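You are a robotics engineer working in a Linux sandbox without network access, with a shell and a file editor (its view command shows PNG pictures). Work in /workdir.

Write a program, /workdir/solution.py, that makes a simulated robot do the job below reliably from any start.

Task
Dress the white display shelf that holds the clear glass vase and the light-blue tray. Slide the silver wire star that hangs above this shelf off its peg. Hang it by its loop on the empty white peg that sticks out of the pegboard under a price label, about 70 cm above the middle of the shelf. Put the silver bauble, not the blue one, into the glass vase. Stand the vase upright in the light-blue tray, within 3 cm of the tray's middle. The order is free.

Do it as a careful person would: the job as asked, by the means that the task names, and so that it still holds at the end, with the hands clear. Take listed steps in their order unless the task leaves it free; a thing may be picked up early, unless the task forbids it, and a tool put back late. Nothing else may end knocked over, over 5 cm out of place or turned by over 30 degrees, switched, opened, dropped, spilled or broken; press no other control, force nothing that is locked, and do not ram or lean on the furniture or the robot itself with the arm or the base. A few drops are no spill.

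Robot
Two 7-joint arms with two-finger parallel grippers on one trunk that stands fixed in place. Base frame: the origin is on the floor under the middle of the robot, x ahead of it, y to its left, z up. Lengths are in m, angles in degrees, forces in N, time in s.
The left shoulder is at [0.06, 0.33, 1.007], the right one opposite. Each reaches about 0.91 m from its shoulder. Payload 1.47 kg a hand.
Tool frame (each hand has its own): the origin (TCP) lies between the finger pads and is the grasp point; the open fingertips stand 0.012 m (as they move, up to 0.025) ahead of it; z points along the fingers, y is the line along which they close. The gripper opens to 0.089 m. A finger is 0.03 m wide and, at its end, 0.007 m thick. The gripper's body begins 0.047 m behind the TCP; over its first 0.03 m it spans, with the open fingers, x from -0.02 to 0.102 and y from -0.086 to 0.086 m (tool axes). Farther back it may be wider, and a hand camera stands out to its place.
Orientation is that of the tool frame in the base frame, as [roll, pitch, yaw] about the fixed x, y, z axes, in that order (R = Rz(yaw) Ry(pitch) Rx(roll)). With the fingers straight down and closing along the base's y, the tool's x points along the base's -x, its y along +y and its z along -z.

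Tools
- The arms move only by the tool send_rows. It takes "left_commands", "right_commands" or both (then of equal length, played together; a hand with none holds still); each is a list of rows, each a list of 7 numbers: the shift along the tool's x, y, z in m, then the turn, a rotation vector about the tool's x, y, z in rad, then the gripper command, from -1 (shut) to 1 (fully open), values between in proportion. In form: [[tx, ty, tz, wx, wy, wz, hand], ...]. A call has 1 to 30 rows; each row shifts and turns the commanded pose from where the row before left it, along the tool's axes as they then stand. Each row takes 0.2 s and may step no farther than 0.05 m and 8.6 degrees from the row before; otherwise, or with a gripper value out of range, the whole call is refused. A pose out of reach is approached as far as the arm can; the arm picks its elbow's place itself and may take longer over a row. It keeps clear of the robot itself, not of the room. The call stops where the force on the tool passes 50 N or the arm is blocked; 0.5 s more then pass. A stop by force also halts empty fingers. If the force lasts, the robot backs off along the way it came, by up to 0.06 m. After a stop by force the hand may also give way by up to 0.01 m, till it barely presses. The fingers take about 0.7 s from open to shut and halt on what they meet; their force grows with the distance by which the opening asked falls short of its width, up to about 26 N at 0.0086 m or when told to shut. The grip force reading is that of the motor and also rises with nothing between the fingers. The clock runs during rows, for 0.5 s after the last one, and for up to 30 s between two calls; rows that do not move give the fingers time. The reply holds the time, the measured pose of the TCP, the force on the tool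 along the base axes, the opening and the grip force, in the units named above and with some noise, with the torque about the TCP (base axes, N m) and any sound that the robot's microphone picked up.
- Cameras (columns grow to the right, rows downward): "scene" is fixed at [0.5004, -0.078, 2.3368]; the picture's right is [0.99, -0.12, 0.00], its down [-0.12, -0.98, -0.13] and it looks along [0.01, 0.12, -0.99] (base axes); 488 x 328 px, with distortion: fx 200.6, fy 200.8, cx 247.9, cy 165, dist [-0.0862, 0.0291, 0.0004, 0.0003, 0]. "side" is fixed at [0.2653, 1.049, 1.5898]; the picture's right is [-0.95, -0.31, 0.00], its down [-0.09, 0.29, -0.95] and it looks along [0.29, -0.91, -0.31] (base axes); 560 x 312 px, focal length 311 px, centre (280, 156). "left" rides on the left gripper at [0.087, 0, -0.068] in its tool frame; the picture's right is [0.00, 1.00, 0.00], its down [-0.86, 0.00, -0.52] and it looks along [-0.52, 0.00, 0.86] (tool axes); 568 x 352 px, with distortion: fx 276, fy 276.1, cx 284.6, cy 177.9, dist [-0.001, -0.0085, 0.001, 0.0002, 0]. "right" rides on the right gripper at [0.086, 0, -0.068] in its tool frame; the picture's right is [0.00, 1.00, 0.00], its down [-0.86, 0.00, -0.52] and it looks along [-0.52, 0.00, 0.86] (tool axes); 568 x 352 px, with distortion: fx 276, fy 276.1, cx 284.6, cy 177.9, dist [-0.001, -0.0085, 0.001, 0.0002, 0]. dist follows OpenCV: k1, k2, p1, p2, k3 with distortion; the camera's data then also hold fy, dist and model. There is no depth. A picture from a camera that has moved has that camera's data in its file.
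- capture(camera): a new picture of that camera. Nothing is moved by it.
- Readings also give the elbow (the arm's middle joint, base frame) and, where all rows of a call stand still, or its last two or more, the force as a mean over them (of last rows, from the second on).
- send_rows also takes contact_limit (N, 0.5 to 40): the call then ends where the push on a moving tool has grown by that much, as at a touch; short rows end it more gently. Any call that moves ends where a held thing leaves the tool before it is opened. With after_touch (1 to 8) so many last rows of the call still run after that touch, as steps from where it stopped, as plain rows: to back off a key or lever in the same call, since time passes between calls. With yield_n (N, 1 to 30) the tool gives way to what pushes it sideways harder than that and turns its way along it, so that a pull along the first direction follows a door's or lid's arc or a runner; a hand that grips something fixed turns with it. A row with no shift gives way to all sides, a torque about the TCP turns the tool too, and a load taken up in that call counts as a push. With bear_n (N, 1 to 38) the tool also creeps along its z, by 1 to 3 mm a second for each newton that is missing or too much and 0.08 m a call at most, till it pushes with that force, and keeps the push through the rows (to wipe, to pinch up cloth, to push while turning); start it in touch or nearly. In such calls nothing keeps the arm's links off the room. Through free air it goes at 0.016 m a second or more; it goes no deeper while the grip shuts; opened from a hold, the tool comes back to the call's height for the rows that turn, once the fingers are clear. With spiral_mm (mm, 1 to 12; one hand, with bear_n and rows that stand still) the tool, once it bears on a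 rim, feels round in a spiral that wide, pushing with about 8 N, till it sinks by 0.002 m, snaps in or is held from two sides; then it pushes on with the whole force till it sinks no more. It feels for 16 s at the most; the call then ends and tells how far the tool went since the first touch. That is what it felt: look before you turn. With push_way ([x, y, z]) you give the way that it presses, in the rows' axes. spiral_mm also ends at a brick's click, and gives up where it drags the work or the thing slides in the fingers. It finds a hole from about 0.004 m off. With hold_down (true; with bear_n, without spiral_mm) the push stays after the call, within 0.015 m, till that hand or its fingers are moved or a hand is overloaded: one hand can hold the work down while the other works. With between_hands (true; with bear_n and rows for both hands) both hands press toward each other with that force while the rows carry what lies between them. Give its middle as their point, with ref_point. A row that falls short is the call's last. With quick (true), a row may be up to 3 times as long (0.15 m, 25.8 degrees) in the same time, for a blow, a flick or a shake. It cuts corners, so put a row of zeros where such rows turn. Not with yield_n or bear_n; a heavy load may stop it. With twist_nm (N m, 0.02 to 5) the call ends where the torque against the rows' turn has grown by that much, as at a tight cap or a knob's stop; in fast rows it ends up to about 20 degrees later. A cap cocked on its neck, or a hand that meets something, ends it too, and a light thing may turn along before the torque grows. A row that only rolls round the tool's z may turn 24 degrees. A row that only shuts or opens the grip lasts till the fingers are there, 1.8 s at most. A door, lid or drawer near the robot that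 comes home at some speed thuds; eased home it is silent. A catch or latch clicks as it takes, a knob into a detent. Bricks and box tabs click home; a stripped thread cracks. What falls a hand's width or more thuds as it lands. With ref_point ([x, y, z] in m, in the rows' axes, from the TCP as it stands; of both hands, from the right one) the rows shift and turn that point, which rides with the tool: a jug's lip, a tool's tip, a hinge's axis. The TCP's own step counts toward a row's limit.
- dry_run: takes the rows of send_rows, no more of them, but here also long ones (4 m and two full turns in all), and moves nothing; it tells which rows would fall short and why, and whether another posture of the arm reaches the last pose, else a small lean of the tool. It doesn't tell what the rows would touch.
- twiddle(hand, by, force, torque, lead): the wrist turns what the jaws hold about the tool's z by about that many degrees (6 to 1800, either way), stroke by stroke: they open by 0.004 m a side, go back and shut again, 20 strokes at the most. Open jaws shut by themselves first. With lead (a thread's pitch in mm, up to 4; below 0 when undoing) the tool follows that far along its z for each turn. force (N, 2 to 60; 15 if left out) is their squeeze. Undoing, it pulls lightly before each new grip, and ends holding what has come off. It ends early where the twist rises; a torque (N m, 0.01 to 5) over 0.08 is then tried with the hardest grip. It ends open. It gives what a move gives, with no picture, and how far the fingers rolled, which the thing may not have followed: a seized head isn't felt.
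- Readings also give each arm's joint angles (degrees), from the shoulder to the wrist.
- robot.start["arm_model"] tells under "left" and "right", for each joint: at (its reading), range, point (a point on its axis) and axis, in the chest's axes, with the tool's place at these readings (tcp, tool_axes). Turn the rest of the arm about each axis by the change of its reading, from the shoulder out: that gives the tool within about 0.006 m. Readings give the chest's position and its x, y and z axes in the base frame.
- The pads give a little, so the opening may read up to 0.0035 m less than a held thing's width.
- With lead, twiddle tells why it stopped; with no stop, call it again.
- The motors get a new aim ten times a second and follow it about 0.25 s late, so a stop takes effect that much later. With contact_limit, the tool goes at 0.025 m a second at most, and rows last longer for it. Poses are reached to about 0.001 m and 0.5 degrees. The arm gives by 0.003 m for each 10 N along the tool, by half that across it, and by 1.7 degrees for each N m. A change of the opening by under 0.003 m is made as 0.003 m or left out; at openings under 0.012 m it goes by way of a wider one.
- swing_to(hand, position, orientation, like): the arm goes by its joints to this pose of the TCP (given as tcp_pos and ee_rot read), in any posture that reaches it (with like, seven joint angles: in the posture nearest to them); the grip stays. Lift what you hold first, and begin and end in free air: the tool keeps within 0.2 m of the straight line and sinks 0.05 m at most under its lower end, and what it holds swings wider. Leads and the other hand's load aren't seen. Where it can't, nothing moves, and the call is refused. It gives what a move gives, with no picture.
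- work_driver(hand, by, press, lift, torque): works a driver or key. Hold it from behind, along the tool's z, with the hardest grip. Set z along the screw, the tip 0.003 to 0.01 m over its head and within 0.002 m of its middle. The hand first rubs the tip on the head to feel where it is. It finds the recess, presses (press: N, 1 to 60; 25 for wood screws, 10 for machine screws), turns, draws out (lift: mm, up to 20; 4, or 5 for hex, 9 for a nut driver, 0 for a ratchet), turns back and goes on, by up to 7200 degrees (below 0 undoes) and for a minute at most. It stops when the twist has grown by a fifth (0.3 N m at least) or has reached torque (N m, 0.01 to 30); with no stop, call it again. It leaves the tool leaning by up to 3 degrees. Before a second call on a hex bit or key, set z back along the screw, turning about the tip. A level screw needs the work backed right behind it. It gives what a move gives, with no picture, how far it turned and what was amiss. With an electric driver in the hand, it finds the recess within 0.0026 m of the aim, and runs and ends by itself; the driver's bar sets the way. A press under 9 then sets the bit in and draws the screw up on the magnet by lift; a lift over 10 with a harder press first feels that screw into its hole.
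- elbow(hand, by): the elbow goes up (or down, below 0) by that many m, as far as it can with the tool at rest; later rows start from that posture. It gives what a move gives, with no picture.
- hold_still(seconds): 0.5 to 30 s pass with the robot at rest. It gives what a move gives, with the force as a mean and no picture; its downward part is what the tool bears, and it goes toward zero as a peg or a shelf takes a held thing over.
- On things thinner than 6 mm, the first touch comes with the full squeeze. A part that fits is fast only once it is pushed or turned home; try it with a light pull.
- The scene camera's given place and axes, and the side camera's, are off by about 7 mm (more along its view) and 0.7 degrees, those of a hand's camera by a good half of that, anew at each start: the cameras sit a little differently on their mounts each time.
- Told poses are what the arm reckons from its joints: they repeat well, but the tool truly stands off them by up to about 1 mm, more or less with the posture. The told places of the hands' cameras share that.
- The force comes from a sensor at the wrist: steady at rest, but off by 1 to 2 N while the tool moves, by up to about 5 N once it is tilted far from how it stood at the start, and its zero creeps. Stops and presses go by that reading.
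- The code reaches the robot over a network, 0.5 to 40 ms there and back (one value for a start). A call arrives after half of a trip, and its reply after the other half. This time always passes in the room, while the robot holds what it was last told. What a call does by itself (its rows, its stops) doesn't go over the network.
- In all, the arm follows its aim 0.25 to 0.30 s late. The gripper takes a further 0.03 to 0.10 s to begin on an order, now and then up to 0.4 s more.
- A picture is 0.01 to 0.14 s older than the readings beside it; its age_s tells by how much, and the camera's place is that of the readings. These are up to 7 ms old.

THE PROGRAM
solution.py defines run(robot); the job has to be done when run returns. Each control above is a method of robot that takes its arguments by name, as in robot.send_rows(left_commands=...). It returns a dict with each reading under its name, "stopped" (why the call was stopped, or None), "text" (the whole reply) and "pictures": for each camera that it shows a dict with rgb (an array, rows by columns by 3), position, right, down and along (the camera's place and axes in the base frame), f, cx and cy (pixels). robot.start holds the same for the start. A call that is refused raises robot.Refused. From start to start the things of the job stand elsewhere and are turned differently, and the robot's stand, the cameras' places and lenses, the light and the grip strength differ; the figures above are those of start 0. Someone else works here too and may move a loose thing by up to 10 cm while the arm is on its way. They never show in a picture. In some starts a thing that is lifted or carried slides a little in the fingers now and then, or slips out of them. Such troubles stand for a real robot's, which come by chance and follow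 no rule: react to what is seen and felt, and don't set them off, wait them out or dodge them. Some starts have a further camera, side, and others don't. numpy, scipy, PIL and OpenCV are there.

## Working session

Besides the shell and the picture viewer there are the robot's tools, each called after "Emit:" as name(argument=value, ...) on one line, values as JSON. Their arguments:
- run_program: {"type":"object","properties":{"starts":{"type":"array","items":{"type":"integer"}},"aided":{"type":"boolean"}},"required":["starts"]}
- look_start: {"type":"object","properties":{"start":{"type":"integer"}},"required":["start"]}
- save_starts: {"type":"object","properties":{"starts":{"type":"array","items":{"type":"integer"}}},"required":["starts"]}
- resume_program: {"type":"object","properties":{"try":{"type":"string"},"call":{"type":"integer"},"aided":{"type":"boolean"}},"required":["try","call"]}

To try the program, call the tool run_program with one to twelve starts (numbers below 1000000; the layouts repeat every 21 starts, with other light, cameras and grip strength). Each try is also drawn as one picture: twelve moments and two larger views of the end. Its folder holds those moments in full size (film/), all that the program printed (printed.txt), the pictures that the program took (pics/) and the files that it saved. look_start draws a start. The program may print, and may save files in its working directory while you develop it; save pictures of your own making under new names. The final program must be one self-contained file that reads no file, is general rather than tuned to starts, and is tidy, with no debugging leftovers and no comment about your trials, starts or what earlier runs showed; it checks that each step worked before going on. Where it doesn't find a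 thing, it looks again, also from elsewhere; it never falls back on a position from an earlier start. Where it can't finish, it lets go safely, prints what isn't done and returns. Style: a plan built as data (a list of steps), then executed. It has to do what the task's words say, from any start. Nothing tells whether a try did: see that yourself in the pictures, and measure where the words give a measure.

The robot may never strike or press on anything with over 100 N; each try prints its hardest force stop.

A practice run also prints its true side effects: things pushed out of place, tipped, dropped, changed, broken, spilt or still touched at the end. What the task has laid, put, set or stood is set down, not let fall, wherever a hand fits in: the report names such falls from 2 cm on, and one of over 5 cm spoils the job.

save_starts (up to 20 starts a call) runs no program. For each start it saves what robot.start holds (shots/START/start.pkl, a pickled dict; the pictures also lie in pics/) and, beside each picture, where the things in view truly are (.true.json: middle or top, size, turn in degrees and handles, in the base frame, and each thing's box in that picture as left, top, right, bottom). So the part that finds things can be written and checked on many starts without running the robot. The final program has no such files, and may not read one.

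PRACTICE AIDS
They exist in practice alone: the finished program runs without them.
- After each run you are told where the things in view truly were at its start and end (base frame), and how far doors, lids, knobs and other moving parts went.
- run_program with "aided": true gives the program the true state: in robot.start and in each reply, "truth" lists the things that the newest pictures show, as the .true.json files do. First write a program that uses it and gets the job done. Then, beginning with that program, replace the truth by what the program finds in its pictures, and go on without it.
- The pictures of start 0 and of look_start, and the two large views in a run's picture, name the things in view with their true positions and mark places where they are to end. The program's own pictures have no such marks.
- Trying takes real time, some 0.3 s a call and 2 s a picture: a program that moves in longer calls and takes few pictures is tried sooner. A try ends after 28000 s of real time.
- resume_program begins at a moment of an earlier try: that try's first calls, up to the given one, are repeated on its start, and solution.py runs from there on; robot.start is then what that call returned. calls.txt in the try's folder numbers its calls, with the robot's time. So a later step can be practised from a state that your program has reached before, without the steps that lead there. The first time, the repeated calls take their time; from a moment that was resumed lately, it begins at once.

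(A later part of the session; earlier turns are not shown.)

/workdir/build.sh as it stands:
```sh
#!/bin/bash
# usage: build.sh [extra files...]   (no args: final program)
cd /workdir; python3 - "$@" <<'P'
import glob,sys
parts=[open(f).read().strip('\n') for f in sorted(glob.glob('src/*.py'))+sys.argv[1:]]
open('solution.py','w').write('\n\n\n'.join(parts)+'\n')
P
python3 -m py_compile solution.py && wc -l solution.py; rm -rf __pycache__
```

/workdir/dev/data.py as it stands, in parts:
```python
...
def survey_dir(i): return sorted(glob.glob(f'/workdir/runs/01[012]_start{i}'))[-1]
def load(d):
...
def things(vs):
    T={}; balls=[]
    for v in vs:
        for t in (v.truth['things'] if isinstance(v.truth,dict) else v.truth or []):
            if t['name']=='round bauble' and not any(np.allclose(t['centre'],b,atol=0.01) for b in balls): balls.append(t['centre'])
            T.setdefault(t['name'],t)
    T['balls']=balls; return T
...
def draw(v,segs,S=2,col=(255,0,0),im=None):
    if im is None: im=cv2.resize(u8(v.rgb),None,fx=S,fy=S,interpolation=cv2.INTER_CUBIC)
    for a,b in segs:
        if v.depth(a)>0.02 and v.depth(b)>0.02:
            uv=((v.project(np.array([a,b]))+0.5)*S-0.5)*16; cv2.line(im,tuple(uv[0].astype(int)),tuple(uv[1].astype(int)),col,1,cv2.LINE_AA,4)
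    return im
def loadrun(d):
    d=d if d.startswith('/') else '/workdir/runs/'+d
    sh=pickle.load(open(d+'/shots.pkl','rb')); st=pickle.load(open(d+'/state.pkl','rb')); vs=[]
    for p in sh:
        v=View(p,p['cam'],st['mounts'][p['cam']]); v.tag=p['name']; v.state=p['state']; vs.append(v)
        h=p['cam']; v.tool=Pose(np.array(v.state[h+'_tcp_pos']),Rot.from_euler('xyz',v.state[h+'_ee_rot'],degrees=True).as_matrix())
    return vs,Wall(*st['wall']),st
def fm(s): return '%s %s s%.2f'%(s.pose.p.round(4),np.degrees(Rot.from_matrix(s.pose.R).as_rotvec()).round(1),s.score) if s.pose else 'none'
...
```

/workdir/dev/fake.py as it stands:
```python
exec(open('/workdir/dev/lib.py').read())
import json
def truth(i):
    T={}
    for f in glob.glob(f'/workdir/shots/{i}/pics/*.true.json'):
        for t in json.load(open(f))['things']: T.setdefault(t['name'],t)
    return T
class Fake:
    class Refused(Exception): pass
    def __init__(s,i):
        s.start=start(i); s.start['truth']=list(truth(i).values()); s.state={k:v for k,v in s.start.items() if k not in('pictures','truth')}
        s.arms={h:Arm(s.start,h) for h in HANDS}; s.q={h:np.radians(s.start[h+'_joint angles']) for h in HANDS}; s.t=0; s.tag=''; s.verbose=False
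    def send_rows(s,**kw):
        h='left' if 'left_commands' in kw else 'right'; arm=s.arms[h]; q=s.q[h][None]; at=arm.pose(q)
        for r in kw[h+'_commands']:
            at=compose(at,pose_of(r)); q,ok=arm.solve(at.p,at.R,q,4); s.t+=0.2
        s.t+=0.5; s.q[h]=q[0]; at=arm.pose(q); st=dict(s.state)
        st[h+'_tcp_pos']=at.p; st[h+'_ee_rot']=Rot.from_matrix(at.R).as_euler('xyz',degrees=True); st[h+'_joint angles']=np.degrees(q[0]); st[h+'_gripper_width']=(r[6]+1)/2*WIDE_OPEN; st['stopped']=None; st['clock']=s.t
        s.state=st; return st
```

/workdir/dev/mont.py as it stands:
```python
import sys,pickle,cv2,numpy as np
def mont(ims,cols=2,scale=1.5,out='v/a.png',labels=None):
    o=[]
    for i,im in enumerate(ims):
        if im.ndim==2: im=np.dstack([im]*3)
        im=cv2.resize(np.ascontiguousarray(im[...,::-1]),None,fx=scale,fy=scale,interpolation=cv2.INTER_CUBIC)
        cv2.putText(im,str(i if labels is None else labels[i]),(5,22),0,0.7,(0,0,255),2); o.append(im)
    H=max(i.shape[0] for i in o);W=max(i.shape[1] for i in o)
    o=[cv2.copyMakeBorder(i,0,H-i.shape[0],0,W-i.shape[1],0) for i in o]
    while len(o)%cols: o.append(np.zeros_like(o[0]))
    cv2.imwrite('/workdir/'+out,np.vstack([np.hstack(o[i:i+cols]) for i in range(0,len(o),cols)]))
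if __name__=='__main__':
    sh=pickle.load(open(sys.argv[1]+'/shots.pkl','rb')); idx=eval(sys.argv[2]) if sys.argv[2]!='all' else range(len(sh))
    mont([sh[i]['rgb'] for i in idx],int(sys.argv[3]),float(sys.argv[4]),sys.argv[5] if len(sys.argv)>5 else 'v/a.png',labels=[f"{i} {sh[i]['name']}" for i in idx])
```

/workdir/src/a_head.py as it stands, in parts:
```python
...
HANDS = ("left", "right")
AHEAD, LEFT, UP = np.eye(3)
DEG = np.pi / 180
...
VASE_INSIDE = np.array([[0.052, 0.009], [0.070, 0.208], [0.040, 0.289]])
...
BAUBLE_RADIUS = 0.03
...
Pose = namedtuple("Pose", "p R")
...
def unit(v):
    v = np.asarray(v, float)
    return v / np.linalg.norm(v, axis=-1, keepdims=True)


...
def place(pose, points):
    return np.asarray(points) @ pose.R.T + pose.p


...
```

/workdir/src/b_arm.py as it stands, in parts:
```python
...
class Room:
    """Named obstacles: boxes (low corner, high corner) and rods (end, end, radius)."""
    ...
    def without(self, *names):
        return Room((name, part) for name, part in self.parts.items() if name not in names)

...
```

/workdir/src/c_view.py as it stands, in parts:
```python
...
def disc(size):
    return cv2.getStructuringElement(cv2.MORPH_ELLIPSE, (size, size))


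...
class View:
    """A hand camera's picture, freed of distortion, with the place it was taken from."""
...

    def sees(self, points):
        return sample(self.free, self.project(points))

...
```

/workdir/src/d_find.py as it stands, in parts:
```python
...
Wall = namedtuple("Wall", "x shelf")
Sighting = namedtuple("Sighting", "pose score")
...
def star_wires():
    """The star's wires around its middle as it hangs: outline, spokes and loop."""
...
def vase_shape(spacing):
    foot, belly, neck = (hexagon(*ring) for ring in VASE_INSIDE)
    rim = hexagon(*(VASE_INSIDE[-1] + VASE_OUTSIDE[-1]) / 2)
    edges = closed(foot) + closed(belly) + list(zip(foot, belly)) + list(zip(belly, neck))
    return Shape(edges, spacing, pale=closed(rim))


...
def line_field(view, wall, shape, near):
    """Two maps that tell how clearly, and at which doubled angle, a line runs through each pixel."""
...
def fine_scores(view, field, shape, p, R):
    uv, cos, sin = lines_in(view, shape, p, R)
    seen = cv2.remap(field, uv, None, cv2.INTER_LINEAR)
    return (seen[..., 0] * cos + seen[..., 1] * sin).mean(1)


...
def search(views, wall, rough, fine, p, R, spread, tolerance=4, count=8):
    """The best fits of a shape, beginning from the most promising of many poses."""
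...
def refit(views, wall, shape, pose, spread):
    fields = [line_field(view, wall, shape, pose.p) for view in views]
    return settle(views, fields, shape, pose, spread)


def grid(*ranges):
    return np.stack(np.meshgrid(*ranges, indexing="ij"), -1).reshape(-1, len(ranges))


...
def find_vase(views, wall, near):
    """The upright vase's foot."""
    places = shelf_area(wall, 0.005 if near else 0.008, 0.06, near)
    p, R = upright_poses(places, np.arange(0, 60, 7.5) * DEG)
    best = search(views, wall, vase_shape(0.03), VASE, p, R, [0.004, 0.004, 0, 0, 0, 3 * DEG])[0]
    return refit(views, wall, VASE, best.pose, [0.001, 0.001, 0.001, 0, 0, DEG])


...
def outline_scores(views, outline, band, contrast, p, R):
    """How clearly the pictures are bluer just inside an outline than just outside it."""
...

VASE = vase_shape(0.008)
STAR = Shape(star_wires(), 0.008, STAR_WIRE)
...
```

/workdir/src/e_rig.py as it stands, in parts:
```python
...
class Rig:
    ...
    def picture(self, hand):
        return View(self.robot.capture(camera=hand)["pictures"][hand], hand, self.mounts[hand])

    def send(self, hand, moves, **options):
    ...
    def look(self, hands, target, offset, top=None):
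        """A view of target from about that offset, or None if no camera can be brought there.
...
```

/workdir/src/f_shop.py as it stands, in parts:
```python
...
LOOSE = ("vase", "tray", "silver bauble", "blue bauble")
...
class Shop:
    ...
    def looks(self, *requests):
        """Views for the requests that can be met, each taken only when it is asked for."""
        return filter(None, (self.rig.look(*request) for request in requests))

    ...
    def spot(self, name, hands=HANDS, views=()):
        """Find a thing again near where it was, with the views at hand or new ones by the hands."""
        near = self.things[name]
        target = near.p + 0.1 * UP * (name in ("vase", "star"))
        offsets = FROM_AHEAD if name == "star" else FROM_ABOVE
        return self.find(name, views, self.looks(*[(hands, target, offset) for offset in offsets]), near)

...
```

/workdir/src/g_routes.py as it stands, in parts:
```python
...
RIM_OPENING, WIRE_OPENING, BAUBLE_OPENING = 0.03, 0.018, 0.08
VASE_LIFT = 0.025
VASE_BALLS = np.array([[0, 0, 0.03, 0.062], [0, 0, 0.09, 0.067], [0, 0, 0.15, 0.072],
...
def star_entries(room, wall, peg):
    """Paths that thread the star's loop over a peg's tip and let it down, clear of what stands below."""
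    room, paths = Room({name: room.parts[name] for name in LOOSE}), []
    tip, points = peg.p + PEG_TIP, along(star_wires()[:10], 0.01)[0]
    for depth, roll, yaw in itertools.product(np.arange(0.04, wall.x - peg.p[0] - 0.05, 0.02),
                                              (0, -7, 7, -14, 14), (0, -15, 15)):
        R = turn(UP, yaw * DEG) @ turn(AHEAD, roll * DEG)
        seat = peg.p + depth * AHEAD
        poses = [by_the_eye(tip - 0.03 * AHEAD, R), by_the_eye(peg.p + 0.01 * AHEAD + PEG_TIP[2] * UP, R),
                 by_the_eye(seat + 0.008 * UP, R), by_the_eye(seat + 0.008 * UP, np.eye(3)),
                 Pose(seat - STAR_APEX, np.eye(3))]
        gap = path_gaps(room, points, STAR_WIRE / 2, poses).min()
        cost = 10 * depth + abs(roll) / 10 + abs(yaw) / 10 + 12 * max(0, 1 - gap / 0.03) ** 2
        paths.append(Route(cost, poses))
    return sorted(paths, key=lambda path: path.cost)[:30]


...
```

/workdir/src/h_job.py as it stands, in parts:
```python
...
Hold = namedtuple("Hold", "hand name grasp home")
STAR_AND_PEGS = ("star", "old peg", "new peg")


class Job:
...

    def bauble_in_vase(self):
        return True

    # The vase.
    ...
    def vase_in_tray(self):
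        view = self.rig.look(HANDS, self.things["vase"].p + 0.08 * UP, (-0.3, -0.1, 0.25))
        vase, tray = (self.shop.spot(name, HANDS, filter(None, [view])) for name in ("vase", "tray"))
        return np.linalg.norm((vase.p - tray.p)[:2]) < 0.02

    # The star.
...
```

View /workdir/v/a.png

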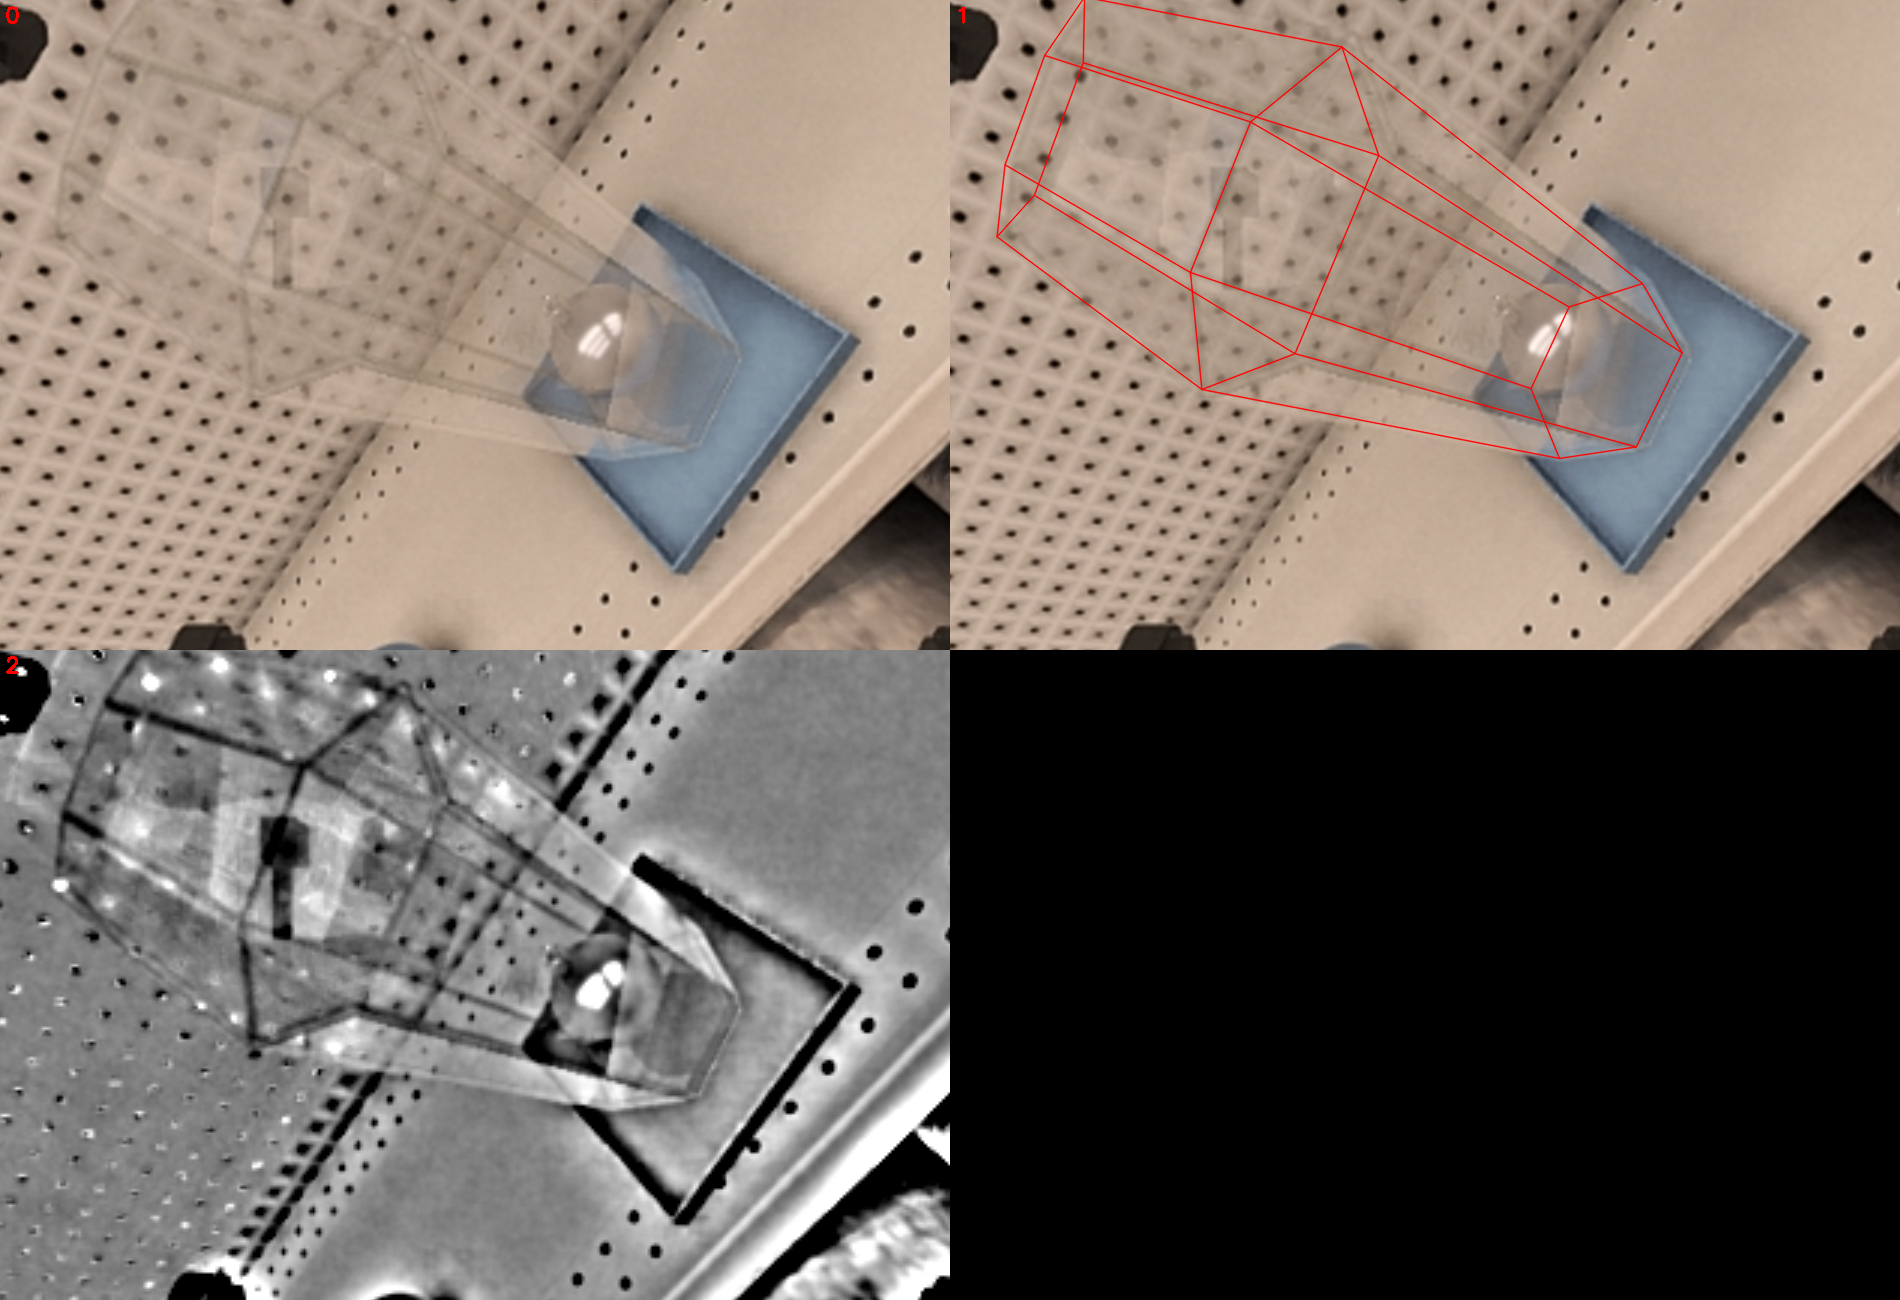

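```bash
cd /workdir; python3 - <<'E'
s=open('src/d_find.py').read()
s=s.replace('''    best = search(views, wall, vase_shape(0.03), VASE, p, R, [0.004, 0.004, 0, 0, 0, 3 * DEG])[0]
    return refit(views, wall, VASE, best.pose, [0.001, 0.001, 0.001, 0, 0, DEG])
''','''    best, *others = search(views, wall, vase_shape(0.03), VASE, p, R, [0.004, 0.004, 0, 0, 0, 3 * DEG])
    rival = max((s.score for s in others if np.linalg.norm(s.pose.p - best.pose.p) > 0.008), default=0)
    pose, score = refit(views, wall, VASE, best.pose, [0.001, 0.001, 0, 0, 0, DEG])
    return Sighting(pose, min(score, 4 * (best.score - rival)))
''')
s=s.replace('''VASE = vase_shape(0.008)''','''def bauble_within(views, vase):
    """How clearly a bauble shows on the vase's floor, against the white shelf or the blue tray."""
    aside = np.arange(-0.021, 0.022, 0.0015)
    places = vase.p + grid(aside, aside, [VASE_INSIDE[0, 1] + BAUBLE_RADIUS])
    return max(outline_scores(views, bauble_outline, 0.003, contrast, places, None).max()
               for contrast in (0.02, -0.04))


VASE = vase_shape(0.008)''')
open('src/d_find.py','w').write(s)
E
cat > dev/u11.py <<'E'
exec(open('/workdir/dev/data.py').read())
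vs,wall,st=loadrun('013_start0')
print(bauble_within([vs[18]],Pose(np.array([0.557,-0.455,0.761]),None)),bauble_within([vs[19]],Pose(np.array([0.5988,-0.0229,0.7897]),None)),bauble_within([vs[20]],Pose(np.array([0.6,-0.021,0.762]),None)))
for k in (17,18): print(fm(find_vase([vs[k]],wall,Pose(np.array([0.557,-0.455,0.761]),None))))
for i in range(21):
    vs,m,b=load(survey_dir(i)); T=things(vs); wall=Wall(b[0],0.76); t=T['faceted glass vase']; c=Pose(np.array([*t['centre'][:2],0.76]),None)
    cl=[v for v in vs if v.tag=='vase']; sh=[v for v in vs if v.tag=='shelf']
    o=[]
    for V,near in ((sh,None),(cl,c),(cl[:1],c),(cl[1:],c),(sh[1:2],c),(sh[2:3],c),(sh[3:],c)):
        s=find_vase(V,wall,near); o.append('%3.0f s%.2f'%(1000*np.linalg.norm(s.pose.p-c.p),s.score))
    print(i,' | '.join(o),'empty: %.2f %.2f %.2f'%(bauble_within(cl,c),bauble_within(cl[:1],c),bauble_within(cl[1:],c)),flush=True)
E
python3 dev/u11.py
```

```text
0.53474194 0.9694996 0.59022945
[ 0.5561 -0.4554  0.761 ] [-0.  -0.  48.9] s0.30
[ 0.5564 -0.4556  0.761 ] [-0.   0.  48.6] s0.50
0   1 s0.48 |   1 s0.60 |   1 s0.59 |   1 s0.63 |   5 s0.04 |   2 s0.58 |   0 s0.49 empty: 0.17 0.26 0.20
1   1 s0.51 |   0 s0.56 |   0 s0.55 |   1 s0.62 |   3 s0.18 |   1 s0.51 |   1 s0.47 empty: 0.20 0.29 0.19
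2   1 s0.41 |   0 s0.47 |   0 s0.52 |   1 s0.44 |   5 s0.41 |   1 s0.39 |   5 s0.39 empty: 0.20 0.25 0.19
3   1 s0.51 |   1 s0.61 |   1 s0.69 |   1 s0.55 |   3 s0.08 |   1 s0.49 |   1 s0.52 empty: 0.17 0.34 0.14
4   0 s0.39 |   0 s0.45 |   0 s0.49 |   1 s0.45 |   6 s0.38 |   0 s0.41 |   0 s0.38 empty: 0.16 0.20 0.19
5   1 s0.49 |   1 s0.60 |   1 s0.64 |   1 s0.58 |  26 s0.04 |   1 s0.49 |   1 s0.56 empty: 0.39 0.69 0.17
6   1 s0.45 |   2 s0.54 |   2 s0.55 |   1 s0.55 |  64 s0.10 |   2 s0.52 |   1 s0.45 empty: 0.18 0.32 0.17
7   0 s0.55 |   1 s0.57 |   1 s0.59 |   1 s0.57 |   1 s0.50 |   1 s0.61 |   0 s0.53 empty: 0.43 0.68 0.23
8   1 s0.51 |   1 s0.60 |   1 s0.65 |   1 s0.57 |  29 s0.11 |   1 s0.45 |   1 s0.54 empty: 0.14 0.25 0.11
9   1 s0.55 |   1 s0.52 |   1 s0.56 |   1 s0.52 |  25 s0.04 |   1 s0.48 |   1 s0.63 empty: 0.18 0.31 0.19
10   1 s0.55 |   1 s0.55 |   0 s0.59 |   1 s0.59 | 124 s0.08 |   1 s0.61 |   1 s0.52 empty: 0.14 0.21 0.19
11   1 s0.61 |   1 s0.60 |   1 s0.62 |   1 s0.62 |   3 s0.15 |   1 s0.55 |   1 s0.63 empty: 0.14 0.25 0.21
12   1 s0.44 |   0 s0.47 |   0 s0.51 |   1 s0.47 |   2 s0.45 |   1 s0.45 |   1 s0.36 empty: 0.18 0.20 0.21
13   1 s0.64 |   1 s0.54 |   2 s0.62 |   1 s0.52 |   1 s0.52 |   1 s0.67 |   1 s0.72 empty: 0.17 0.27 0.16
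14   1 s0.47 |   1 s0.46 |   1 s0.51 |   1 s0.45 |   1 s0.03 |   2 s0.50 |   1 s0.42 empty: 0.20 0.31 0.18
15   1 s0.50 |   1 s0.54 |   1 s0.58 |   1 s0.56 | 121 s0.16 |   1 s0.43 |   1 s0.59 empty: 0.19 0.30 0.22
16   1 s0.42 |   1 s0.39 |   0 s0.41 |   1 s0.42 |   2 s0.56 |   1 s0.27 |   1 s0.45 empty: 0.16 0.22 0.29
17   2 s0.48 |   1 s0.48 |   1 s0.54 |   1 s0.45 |   2 s0.25 |   2 s0.41 |   2 s0.48 empty: 0.23 0.36 0.19
18   1 s0.35 |   0 s0.44 |   0 s0.51 |   1 s0.39 |   1 s0.35 |   1 s0.26 |   1 s0.29 empty: 0.32 0.62 0.15
19   1 s0.52 |   1 s0.63 |   0 s0.66 |   1 s0.66 |  91 s0.08 |   2 s0.46 |   1 s0.60 empty: 0.22 0.42 0.18
20   1 s0.52 |   1 s0.55 |   1 s0.57 |   1 s0.55 |   1 s0.56 |   1 s0.53 |   1 s0.53 empty: 0.18 0.26 0.23
```

```bash
cd /workdir; python3 - <<'E'
s=open('src/d_find.py').read()
s=s.replace('''def bauble_within(views, vase):
    """How clearly a bauble shows on the vase's floor, against the white shelf or the blue tray."""
    aside = np.arange(-0.021, 0.022, 0.0015)
    places = vase.p + grid(aside, aside, [VASE_INSIDE[0, 1] + BAUBLE_RADIUS])
    return max(outline_scores(views, bauble_outline, 0.003, contrast, places, None).max()
               for contrast in (0.02, -0.04))
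''','''def bauble_within(views, vase, on_blue):
    """How clearly a bauble shows on the vase's floor, against the white shelf or the blue tray."""
    aside = np.arange(-0.021, 0.022, 0.0015)
    places = vase.p + grid(aside, aside, [VASE_INSIDE[0, 1] + BAUBLE_RADIUS])
    return outline_scores(views, bauble_outline, 0.003, -0.04 if on_blue else 0.02, places, None).max()
''')
open('src/d_find.py','w').write(s)
s=open('src/g_routes.py').read()
s=s.replace('''room, paths = Room({name: room.parts[name] for name in LOOSE}), []''','''room, paths = room.without(*STAR_AND_PEGS), []''')
s=s.replace('''VASE_LIFT = 0.025''','''STAR_AND_PEGS = ("star", "old peg", "new peg")
VASE_LIFT = 0.025''')
open('src/g_routes.py','w').write(s)
s=open('src/h_job.py').read()
s=s.replace('''STAR_AND_PEGS = ("star", "old peg", "new peg")
''','')
s=s.replace('''    def bauble_in_vase(self):
        return True
''','''    def look_into_vase(self):
        target = self.things["vase"].p + 0.12 * UP
        views = list(self.shop.looks(*[(HANDS, target, (-0.12, y, 0.33)) for y in (0.07, -0.07)]))
        self.shop.spot("vase", HANDS, views)
        return views

    def bauble_in_vase(self):
        views = self.look_into_vase()
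        vase, tray = self.things["vase"], self.things["tray"]
        s = bauble_within(views, vase, np.linalg.norm(vase.p - tray.p) < 0.05)
        print("within %.2f" % s)
        return s > 0.35
''')
s=s.replace('''        view = self.rig.look(HANDS, self.things["vase"].p + 0.08 * UP, (-0.3, -0.1, 0.25))
        vase, tray = (self.shop.spot(name, HANDS, filter(None, [view])) for name in ("vase", "tray"))
        return np.linalg.norm((vase.p - tray.p)[:2]) < 0.02
''','''        tray = self.shop.spot("tray", HANDS, self.look_into_vase())
        return np.linalg.norm((self.things["vase"].p - tray.p)[:2]) < 0.02
''')
open('src/h_job.py','w').write(s)
s=open('src/c_view.py').read()
s=s.replace('''    def sees(self, points):''','''    def hide(self, centre, radius):
        """Take no account of what a ball in front of the camera covers."""
        columns, rows = np.meshgrid(*map(np.arange, self.size))
        rays = unit(np.dstack([(columns - self.centre[0]), (rows - self.centre[1]), rows * 0 + self.f]))
        self.free *= np.linalg.norm(np.cross(rays, (centre - self.eye) @ self.R), axis=-1) > radius

    def sees(self, points):''')
open('src/c_view.py','w').write(s)
s=open('src/e_rig.py').read()
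s=s.replace('''        return View(self.robot.capture(camera=hand)["pictures"][hand], hand, self.mounts[hand])
''','''        view = View(self.robot.capture(camera=hand)["pictures"][hand], hand, self.mounts[hand])
        for *centre, radius in self.load[hand]:
            view.hide(place(self.pose(hand), centre), radius)
        return view
''')
open('src/e_rig.py','w').write(s)
E
./build.sh dev/wrap.py
```

```text
1672 solution.py
```

Emit:
run_program(starts=[0,22])

```text
start 0: the program ran to its end; ended at 248 s after 96 calls; force stops 0; side effects: star is still touched; picture: runs/014_start0/film.png
truly, at the start (base frame, m): wire star middle [0.596, 0.384, 1.275], turned -90.0 degrees; picture peg top [0.69, -0.011, 1.458], turned -90.0 degrees; round bauble middle [0.59, 0.142, 0.797], turned 109.0 degrees; vase top [0.557, -0.455, 0.772], turned 169.0 degrees; faceted glass vase middle [0.557, -0.455, 0.904], turned 169.0 degrees; weighing tray floor top [0.599, -0.022, 0.762], turned 7.0 degrees
truly, at the end (base frame, m): wire star middle [0.328, 0.524, 1.165], turned 56.0 degrees; picture peg top [0.69, -0.011, 1.458], turned -90.0 degrees; round bauble middle [0.62, -0.026, 0.81], turned 46.0 degrees; vase top [0.6, -0.019, 0.774], turned 168.0 degrees; faceted glass vase middle [0.6, -0.019, 0.906], turned 168.0 degrees; weighing tray floor top [0.599, -0.022, 0.762], turned 7.0 degrees; small glitter penguin middle [0.624, -0.663, 1.138], turned -60.0 degrees; small glitter penguin middle [0.691, -0.814, 1.138], turned -80.0 degrees
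within 0.39
the silver bauble lies in the vase True
the vase stands in the middle of the tray True
the star isn't to be seen in the hand
calls 96 shots 27 clock 248.4 real 266 cpu 49

start 22: the program ran to its end; ended at 267 s after 103 calls; force stops 0; side effects: star is still touched; picture: runs/014_start22/film.png
truly, at the start (base frame, m): wire star middle [0.596, 0.334, 1.275], turned -90.0 degrees; picture peg top [0.69, -0.061, 1.458], turned -90.0 degrees; round bauble middle [0.669, -0.094, 0.797], turned 9.0 degrees; vase top [0.601, -0.467, 0.772], turned -91.0 degrees; faceted glass vase middle [0.601, -0.467, 0.904], turned -91.0 degrees; weighing tray floor top [0.684, -0.247, 0.762], turned -162.0 degrees
truly, at the end (base frame, m): wire star middle [0.339, 0.539, 1.173], turned -92.0 degrees; picture peg top [0.69, -0.061, 1.458], turned -90.0 degrees; round bauble middle [0.706, -0.238, 0.81], turned -41.0 degrees; vase top [0.686, -0.246, 0.774], turned -91.0 degrees; faceted glass vase middle [0.686, -0.246, 0.906], turned -91.0 degrees; weighing tray floor top [0.684, -0.247, 0.762], turned -162.0 degrees; small glitter penguin middle [0.624, -0.713, 1.138], turned -60.0 degrees
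within 0.40
the silver bauble lies in the vase True
the vase stands in the middle of the tray True
the star isn't to be seen in the hand
calls 103 shots 30 clock 267.4 real 288 cpu 59
```

```bash
cd /workdir; sed -n '/== take_star/,$p' runs/014_start0/log.txt | cut -c1-200; sed -n '/== take_star/,$p' runs/014_start22/log.txt | cut -c1-200 | grep -v ' t '; python3 - <<'E'
import sys,pickle; sys.path.insert(0,'dev')
from mont import mont
a=pickle.load(open('runs/014_start0/shots.pkl','rb'))[-3:]+pickle.load(open('runs/014_start22/shots.pkl','rb'))[-3:]
mont([p['rgb'] for p in a],3,1.1,labels=[p['cam']+' '+p['name'] for p in a])
E
```

```text
== take_star
== reach star
   choose ('left', 'right') 240 ('left', np.float64(4.6)) 2.7s
77 t 195.0 left 1 rows lim None [0.3321, 0.5553, 1.1884] q [-9, -51, -40, 132, 24, 65, -56] F [0.7, -0.1, -0.2] w 0.018 g 0.1 
78 t 200.8 left 26 rows lim None [0.5214, 0.3821, 1.2741] q [-27, -31, 0, 144, -52, -35, -134] F [0.7, -0.8, -0.7] w 0.018 g 0.1 
79 shot 24 left reach
== spot star
   find star [24] [0.5967, 0.3866, 1.2222] [0.9, 0.5, -0.5] s0.86 0.5s
== seize left star
80 t 203.2 left 1 rows lim None [0.5221, 0.3869, 1.2753] q [-26, -30, -2, 143, -55, -35, -132] F [0.9, -0.6, -0.4] w 0.018 g 0.0 
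81 t 204.3 hold_still [0.91, -0.97, -0.66] [0.06, 0.21, 0.22]
82 t 207.7 left 14 rows lim 4 [0.5923, 0.3854, 1.2747] q [-29, -17, 7, 134, -42, -34, -142] F [0.8, -1.2, -0.4] w 0.018 g 0.1 
83 t 208.9 left 1 rows lim None [0.5923, 0.3853, 1.2744] q [-29, -17, 7, 134, -42, -34, -142] F [0.8, -0.9, -0.7] w 0.0031 g 23.0 
84 t 210.4 left 5 rows lim None [0.5922, 0.3861, 1.2964] q [-26, -18, 4, 130, -49, -31, -136] F [0.8, -0.9, -2.1] w 0.0031 g 22.8 
85 t 211.6 hold_still [0.86, -0.97, -2.23] [0.12, 0.15, 0.3]
86 t 218.1 left 30 rows lim 4 [0.4449, 0.3841, 1.2942] q [-17, -45, -15, 143, -86, -28, -108] F [1.0, -1.1, -2.2] w 0.0031 g 22.9 
87 t 219.0 left 1 rows lim 4 [0.4399, 0.3837, 1.2945] q [-18, -46, -15, 143, -88, -28, -106] F [0.9, -1.4, -2.2] w 0.0031 g 22.9 
== carry_star_to_peg
88 t 225.3 left 23 rows lim None [0.527, -0.0107, 1.2682] q [-34, -35, 61, 116, -77, 20, -72] F [1.0, -1.7, -2.2] w 0.0031 g 22.9 
== hang_star
   choose ['right'] 200 ('right', np.float64(1.3)) 0.7s
89 t 230.4 right 19 rows lim None [0.4138, -0.1694, 1.414] q [-15, -43, 10, 110, 55, 63, 116] F [0.1, -0.3, 0.4] w 0.0883 g 0.0 
90 shot 25 right hang_star
91 shot 26 left hang_star
== regard
   find held [25, 26] [0.5338, -0.0064, 1.2172] [1.1, 0.6, 0.4] s0.26 1.0s
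   !! regard the star isn't to be seen in the hand
   !! hang_star the star isn't to be seen in the hand
== let_go
== release
92 t 232.4 left 1 rows lim None [0.527, -0.0107, 1.268] q [-34, -35, 61, 116, -77, 20, -72] F [1.0, -1.3, -2.1] w 0.0236 g 0.9 
93 t 235.4 left 12 rows lim 5 [0.4669, -0.0112, 1.2678] q [-20, -41, 53, 123, -70, 24, -77] F [1.1, -1.1, -2.3] w 0.0236 g 1.1 
== clear_hands
94 t 241.6 left 25 rows lim None [0.3321, 0.5516, 1.167] q [-2, -67, -33, 144, -15, 51, -24] F [0.6, -0.1, -2.1] w 0.0229 g 0.3 
95 t 243.0 left 1 rows lim None [0.3328, 0.5514, 1.168] q [-2, -66, -33, 144, -15, 51, -24] F [0.8, 0.0, -2.0] w 0.0871 g 0.0 
96 t 248.4 right 20 rows lim None [0.3722, -0.5529, 1.1805] q [-12, -45, -14, 132, -20, 58, -8] F [0.7, 0.0, 0.3] w 0.0883 g 0.2 
== take_star
== reach star
   choose ('left', 'right') 240 ('left', np.float64(4.1)) 2.4s
85 shot 27 left reach
== spot star
   find star [27] [0.596, 0.3316, 1.2233] [0.9, -0.2, 0.4] s0.72 0.4s
== seize left star
== carry_star_to_peg
== hang_star
   choose ['right'] 200 ('right', np.float64(1.7)) 0.7s
96 shot 28 right hang_star
97 shot 29 left hang_star
== regard
   find held [28, 29] [0.5286, -0.0602, 1.218] [-0.2, 0.0, -0.5] s0.24 1.0s
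   !! regard the star isn't to be seen in the hand
   !! hang_star the star isn't to be seen in the hand
== let_go
== release
== clear_hands
```

View /workdir/v/a.png

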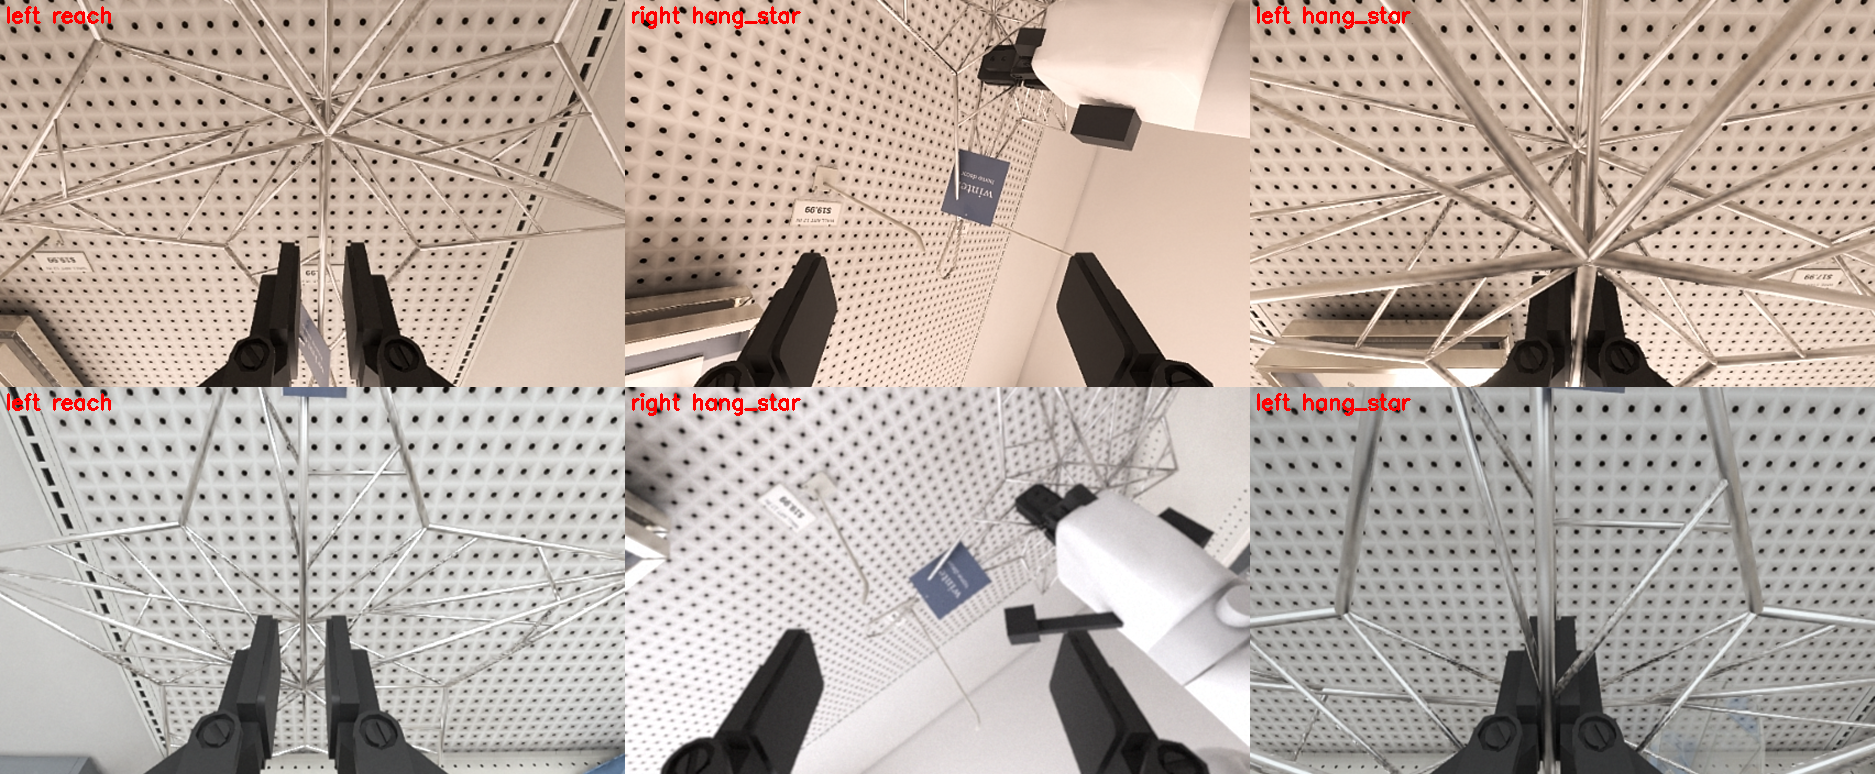

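```bash
cd /workdir; cat > dev/u12.py <<'E'
exec(open('/workdir/dev/data.py').read())
ims=[]
for d in ('014_start0','014_start22'):
    vs,wall,st=loadrun(d); P=Pose(*st['things']['star']); print('expected',fm(Sighting(P,0)))
    f=[f for f in st['finds'] if f[0]=='held'][-1]; Q=Pose(*f[2])
    for v in vs[-2:]:
        s=refit([v],wall,STAR,P,[0.003]*3+[DEG]*3); fld=line_field(v,wall,STAR,P.p)
        print(v.hand,fm(s),'seen %.2f'%v.sees(place(P,STAR.points)).mean(),'at P %.3f'%fine_scores(v,fld,STAR,P.p[None],P.R[None])[0],'at Q %.3f'%fine_scores(v,fld,STAR,Q.p[None],Q.R[None])[0])
        im=draw(v,[(place(P,a),place(P,b)) for a,b in star_wires()],1.6); im=draw(v,[(place(Q,a),place(Q,b)) for a,b in star_wires()],1.6,(0,160,0),im); ims.append(im)
mont(ims,2,1)
E
python3 dev/u12.py
```

```text
expected [ 0.5321 -0.0108  1.2162] [0.  0.  0.2] s0.00
right [ 0.5387 -0.0057  1.2164] [ 1.5 -2.3  0.6] s0.26 seen 0.43 at P 0.098 at Q 0.117
left [ 0.5303 -0.0068  1.215 ] [ 1.1  0.3 -0.3] s0.41 seen 0.38 at P 0.101 at Q 0.245
expected [ 0.5301 -0.0584  1.2148] [ 0.3 -0.1  0. ] s0.00
right [ 0.5265 -0.0628  1.2199] [ 0.1 -0.1 -0.7] s0.35 seen 0.70 at P 0.198 at Q 0.230
left [ 0.5304 -0.0603  1.2163] [ 1.1 -0.6  1.6] s0.27 seen 0.19 at P 0.033 at Q 0.103
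```

View /workdir/v/a.png

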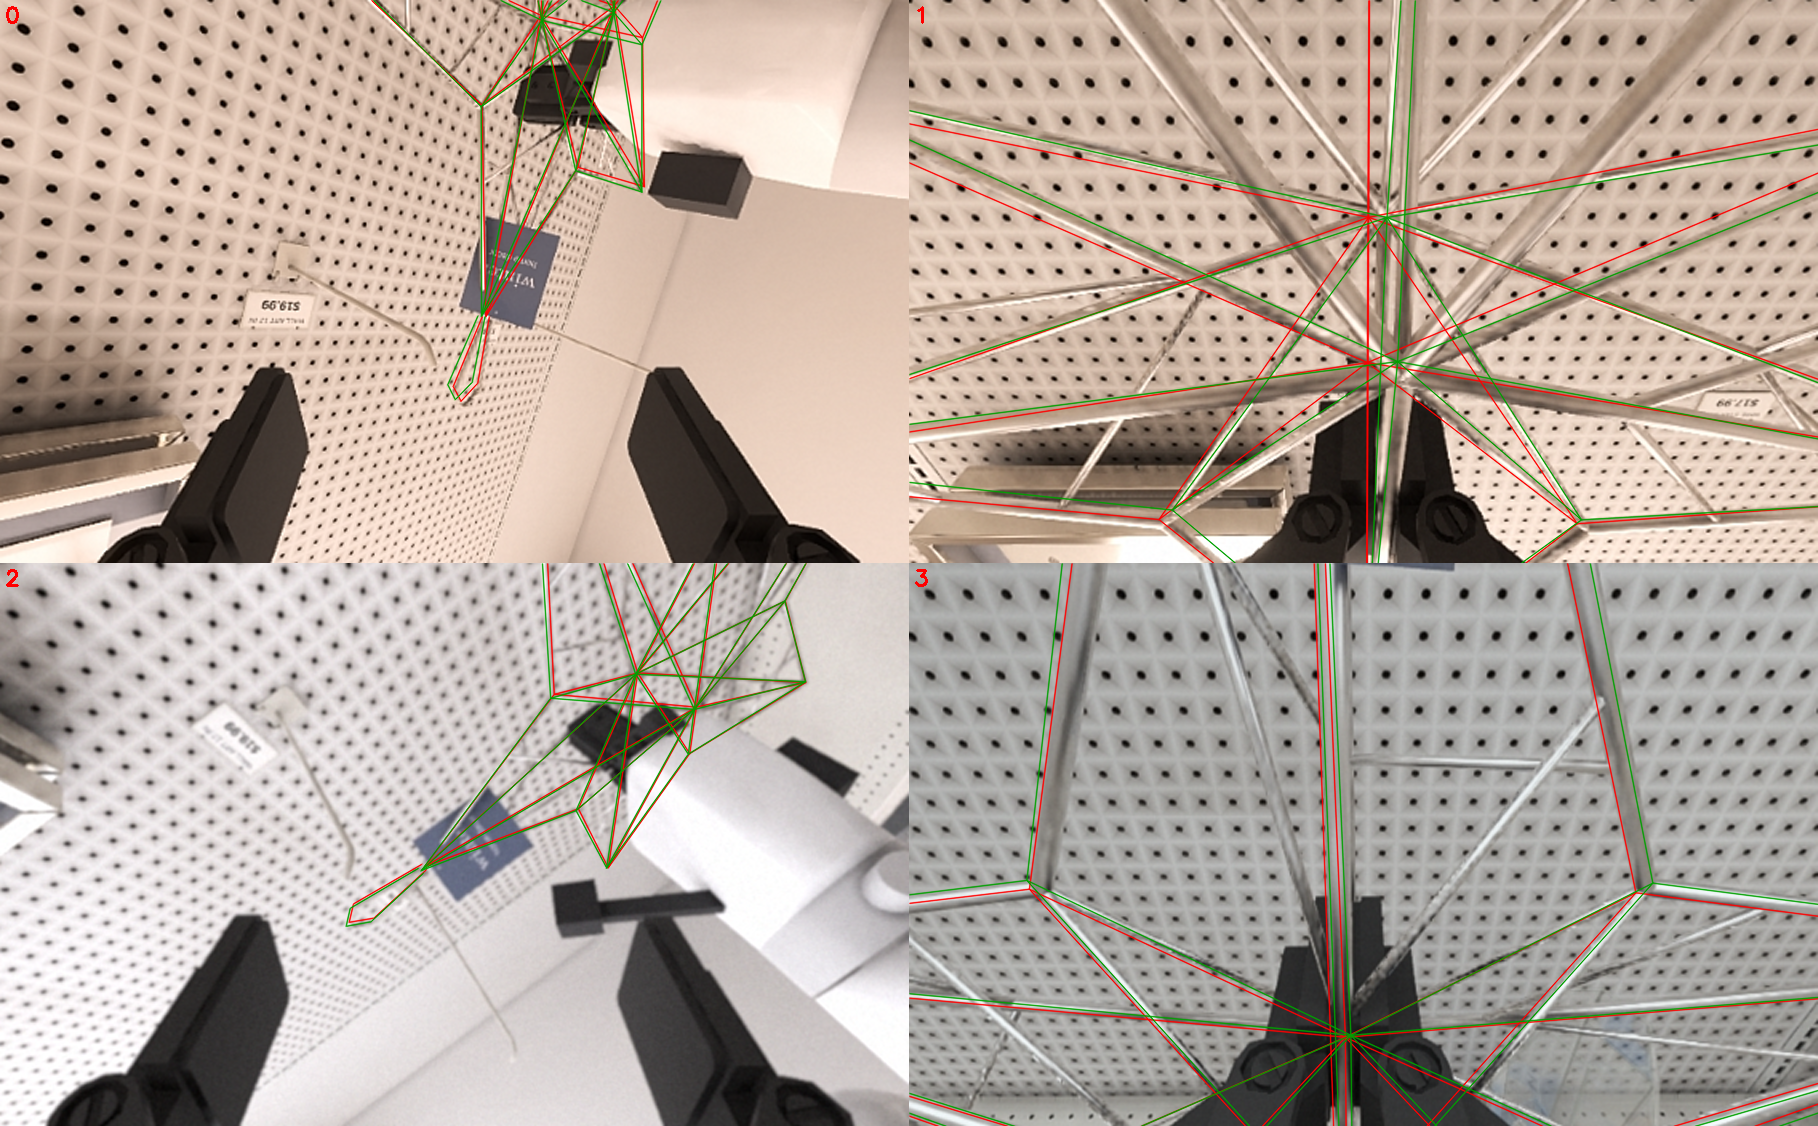

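```bash
cd /workdir; cat > dev/u13.py <<'E'
exec(open('/workdir/dev/data.py').read())
def tool(v): h=v.hand; return Pose(np.array(v.state[h+'_tcp_pos']),Rot.from_euler('xyz',v.state[h+'_ee_rot'],degrees=True).as_matrix())
for i in range(21):
    vs,m,b=load(survey_dir(i)); o=[]
    for h in HANDS:
        own=[v for v in vs if v.hand==h and v.tag=='wall']
        g=np.median([v.gray/v.level for v in own],0); v=own[0]; T=tool(v)
        dark=g<0.55
        n,lab,st,_=cv2.connectedComponentsWithStats(cv2.morphologyEx(np.uint8(dark),cv2.MORPH_OPEN,disc(5)))
        ks=sorted(np.argsort(-st[1:,4])[:2]+1,key=lambda k:st[k,0]); tips=[]
        for k,sg in zip(ks,(1,-1)):
            r,c=np.nonzero(lab==k); top=r.min(); sel=(r>=top+8)&(r<top+40)
            rows=np.unique(r[sel]); inner=np.mean([sg*(sg*c[r==q]).max() for q in rows])+0.5*sg
            tips.append((inner,top-0.5))
        # rays on tool plane z=0.005
        P=[]
        for uv in tips:
            ray=v.R@np.r_[(np.array([uv[0],uv[1]+24])-v.centre)/v.f,1]; e=(v.eye-T.p)@T.R; d=ray@T.R; P.append(e+d*((0.015-e[0])/d[0]))
        P=np.array(P)*1000; o.append('%s mid y %+.1f sep %.1f z %.1f mount %s'%(h[0],P[:,1].mean(),P[1,1]-P[0,1],P[:,2].mean(),(m[h][:3]*1000).round(1)))
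    print(i,' | '.join(o))
E
python3 dev/u13.py
```

```text
0 l mid y +1.8 sep 76.5 z -0.4 mount [-1.3 -5.  -3. ] | r mid y -0.2 sep 75.8 z -1.4 mount [-3.4  0.7 -4.1]
1 l mid y +2.1 sep 76.3 z -0.7 mount [2.7 1.2 2.3] | r mid y +0.3 sep 76.0 z -0.7 mount [ 0.7 -0.1  3.6]
2 l mid y +1.1 sep 74.9 z -1.9 mount [ 0.8  0.2 -4.9] | r mid y +1.2 sep 75.7 z -0.9 mount [2.3 2.1 1.3]
3 l mid y +2.1 sep 77.1 z -1.0 mount [ 7.  -3.2 -1.5] | r mid y -0.2 sep 74.8 z -1.9 mount [-1.9 -1.   2.3]
4 l mid y +1.7 sep 74.9 z -4.8 mount [ 3.7 -0.5 -9.6] | r mid y +1.4 sep 75.2 z -1.0 mount [ 3.8  1.3 -0.4]
5 l mid y +1.2 sep 75.5 z -2.9 mount [  1.9   2.8 -10.1] | r mid y +0.2 sep 75.2 z -1.1 mount [-1.7 -0.2  4.4]
6 l mid y +0.5 sep 74.3 z -2.1 mount [ 2.5 -0.1 -0.8] | r mid y +0.6 sep 75.4 z -2.3 mount [ 1.5 -2.1 -1.9]
7 l mid y +0.9 sep 74.6 z -2.3 mount [5.3 2.2 4.6] | r mid y +0.6 sep 76.2 z -1.9 mount [ 0.8 -1.4 -5.6]
8 l mid y +0.8 sep 75.8 z -1.0 mount [0.8 0.  6.6] | r mid y +0.7 sep 75.9 z -1.0 mount [ 0.8  0.2 -4.7]
9 l mid y +1.4 sep 76.1 z 0.2 mount [ 0.1 -0.7  9.5] | r mid y +0.9 sep 75.1 z -1.7 mount [3.5 1.4 0.2]
10 l mid y +1.3 sep 75.3 z -1.4 mount [3.5 1.6 3.7] | r mid y -0.1 sep 75.8 z -1.5 mount [-1.6 -2.3 -5.4]
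11 l mid y +0.9 sep 75.2 z -1.8 mount [ 3.1  3.5 -3.7] | r mid y +0.2 sep 76.2 z -1.8 mount [ 0.4 -2.7 -3. ]
12 l mid y -1.8 sep 79.3 z 0.5 mount [ -5.1  -5.9 -11.9] | r mid y +0.4 sep 74.2 z -2.8 mount [ 2.2 -1.3 -0.6]
13 l mid y +1.5 sep 76.5 z -1.9 mount [ 2.5 -2.2 -4.3] | r mid y +0.6 sep 74.1 z -1.7 mount [2.5 0.1 4. ]
14 l mid y +1.1 sep 75.9 z 0.1 mount [ 2.1 -4.   0.6] | r mid y +0.8 sep 75.6 z 0.0 mount [2.5 1.3 7.1]
15 l mid y -0.7 sep 75.6 z 0.0 mount [-4.5 -1.5  2.3] | r mid y +0.1 sep 76.3 z -0.2 mount [0.6 2.  4.9]
16 l mid y +1.0 sep 76.6 z 0.5 mount [ 0.9 -4.3  5. ] | r mid y +0.4 sep 75.1 z -1.3 mount [-0.4  1.5  3.1]
17 l mid y +2.4 sep 77.5 z 1.4 mount [3.6 0.4 1.6] | r mid y +1.4 sep 74.7 z -2.6 mount [ 2.3  1.2 -9.1]
18 l mid y +2.1 sep 74.7 z -2.5 mount [ 6.  -1.9 -1.1] | r mid y +1.6 sep 75.5 z -2.4 mount [ 4.1  6.  -3. ]
19 l mid y +2.7 sep 76.8 z 2.1 mount [ 5.4 -3.   8.6] | r mid y +1.6 sep 75.4 z -1.1 mount [ 1.2 -6.1 -2.1]
20 l mid y +0.9 sep 75.2 z -1.6 mount [-0.4 -0.4  5.6] | r mid y +1.4 sep 74.9 z -3.3 mount [ 2.3 -0.1 -6.4]
```

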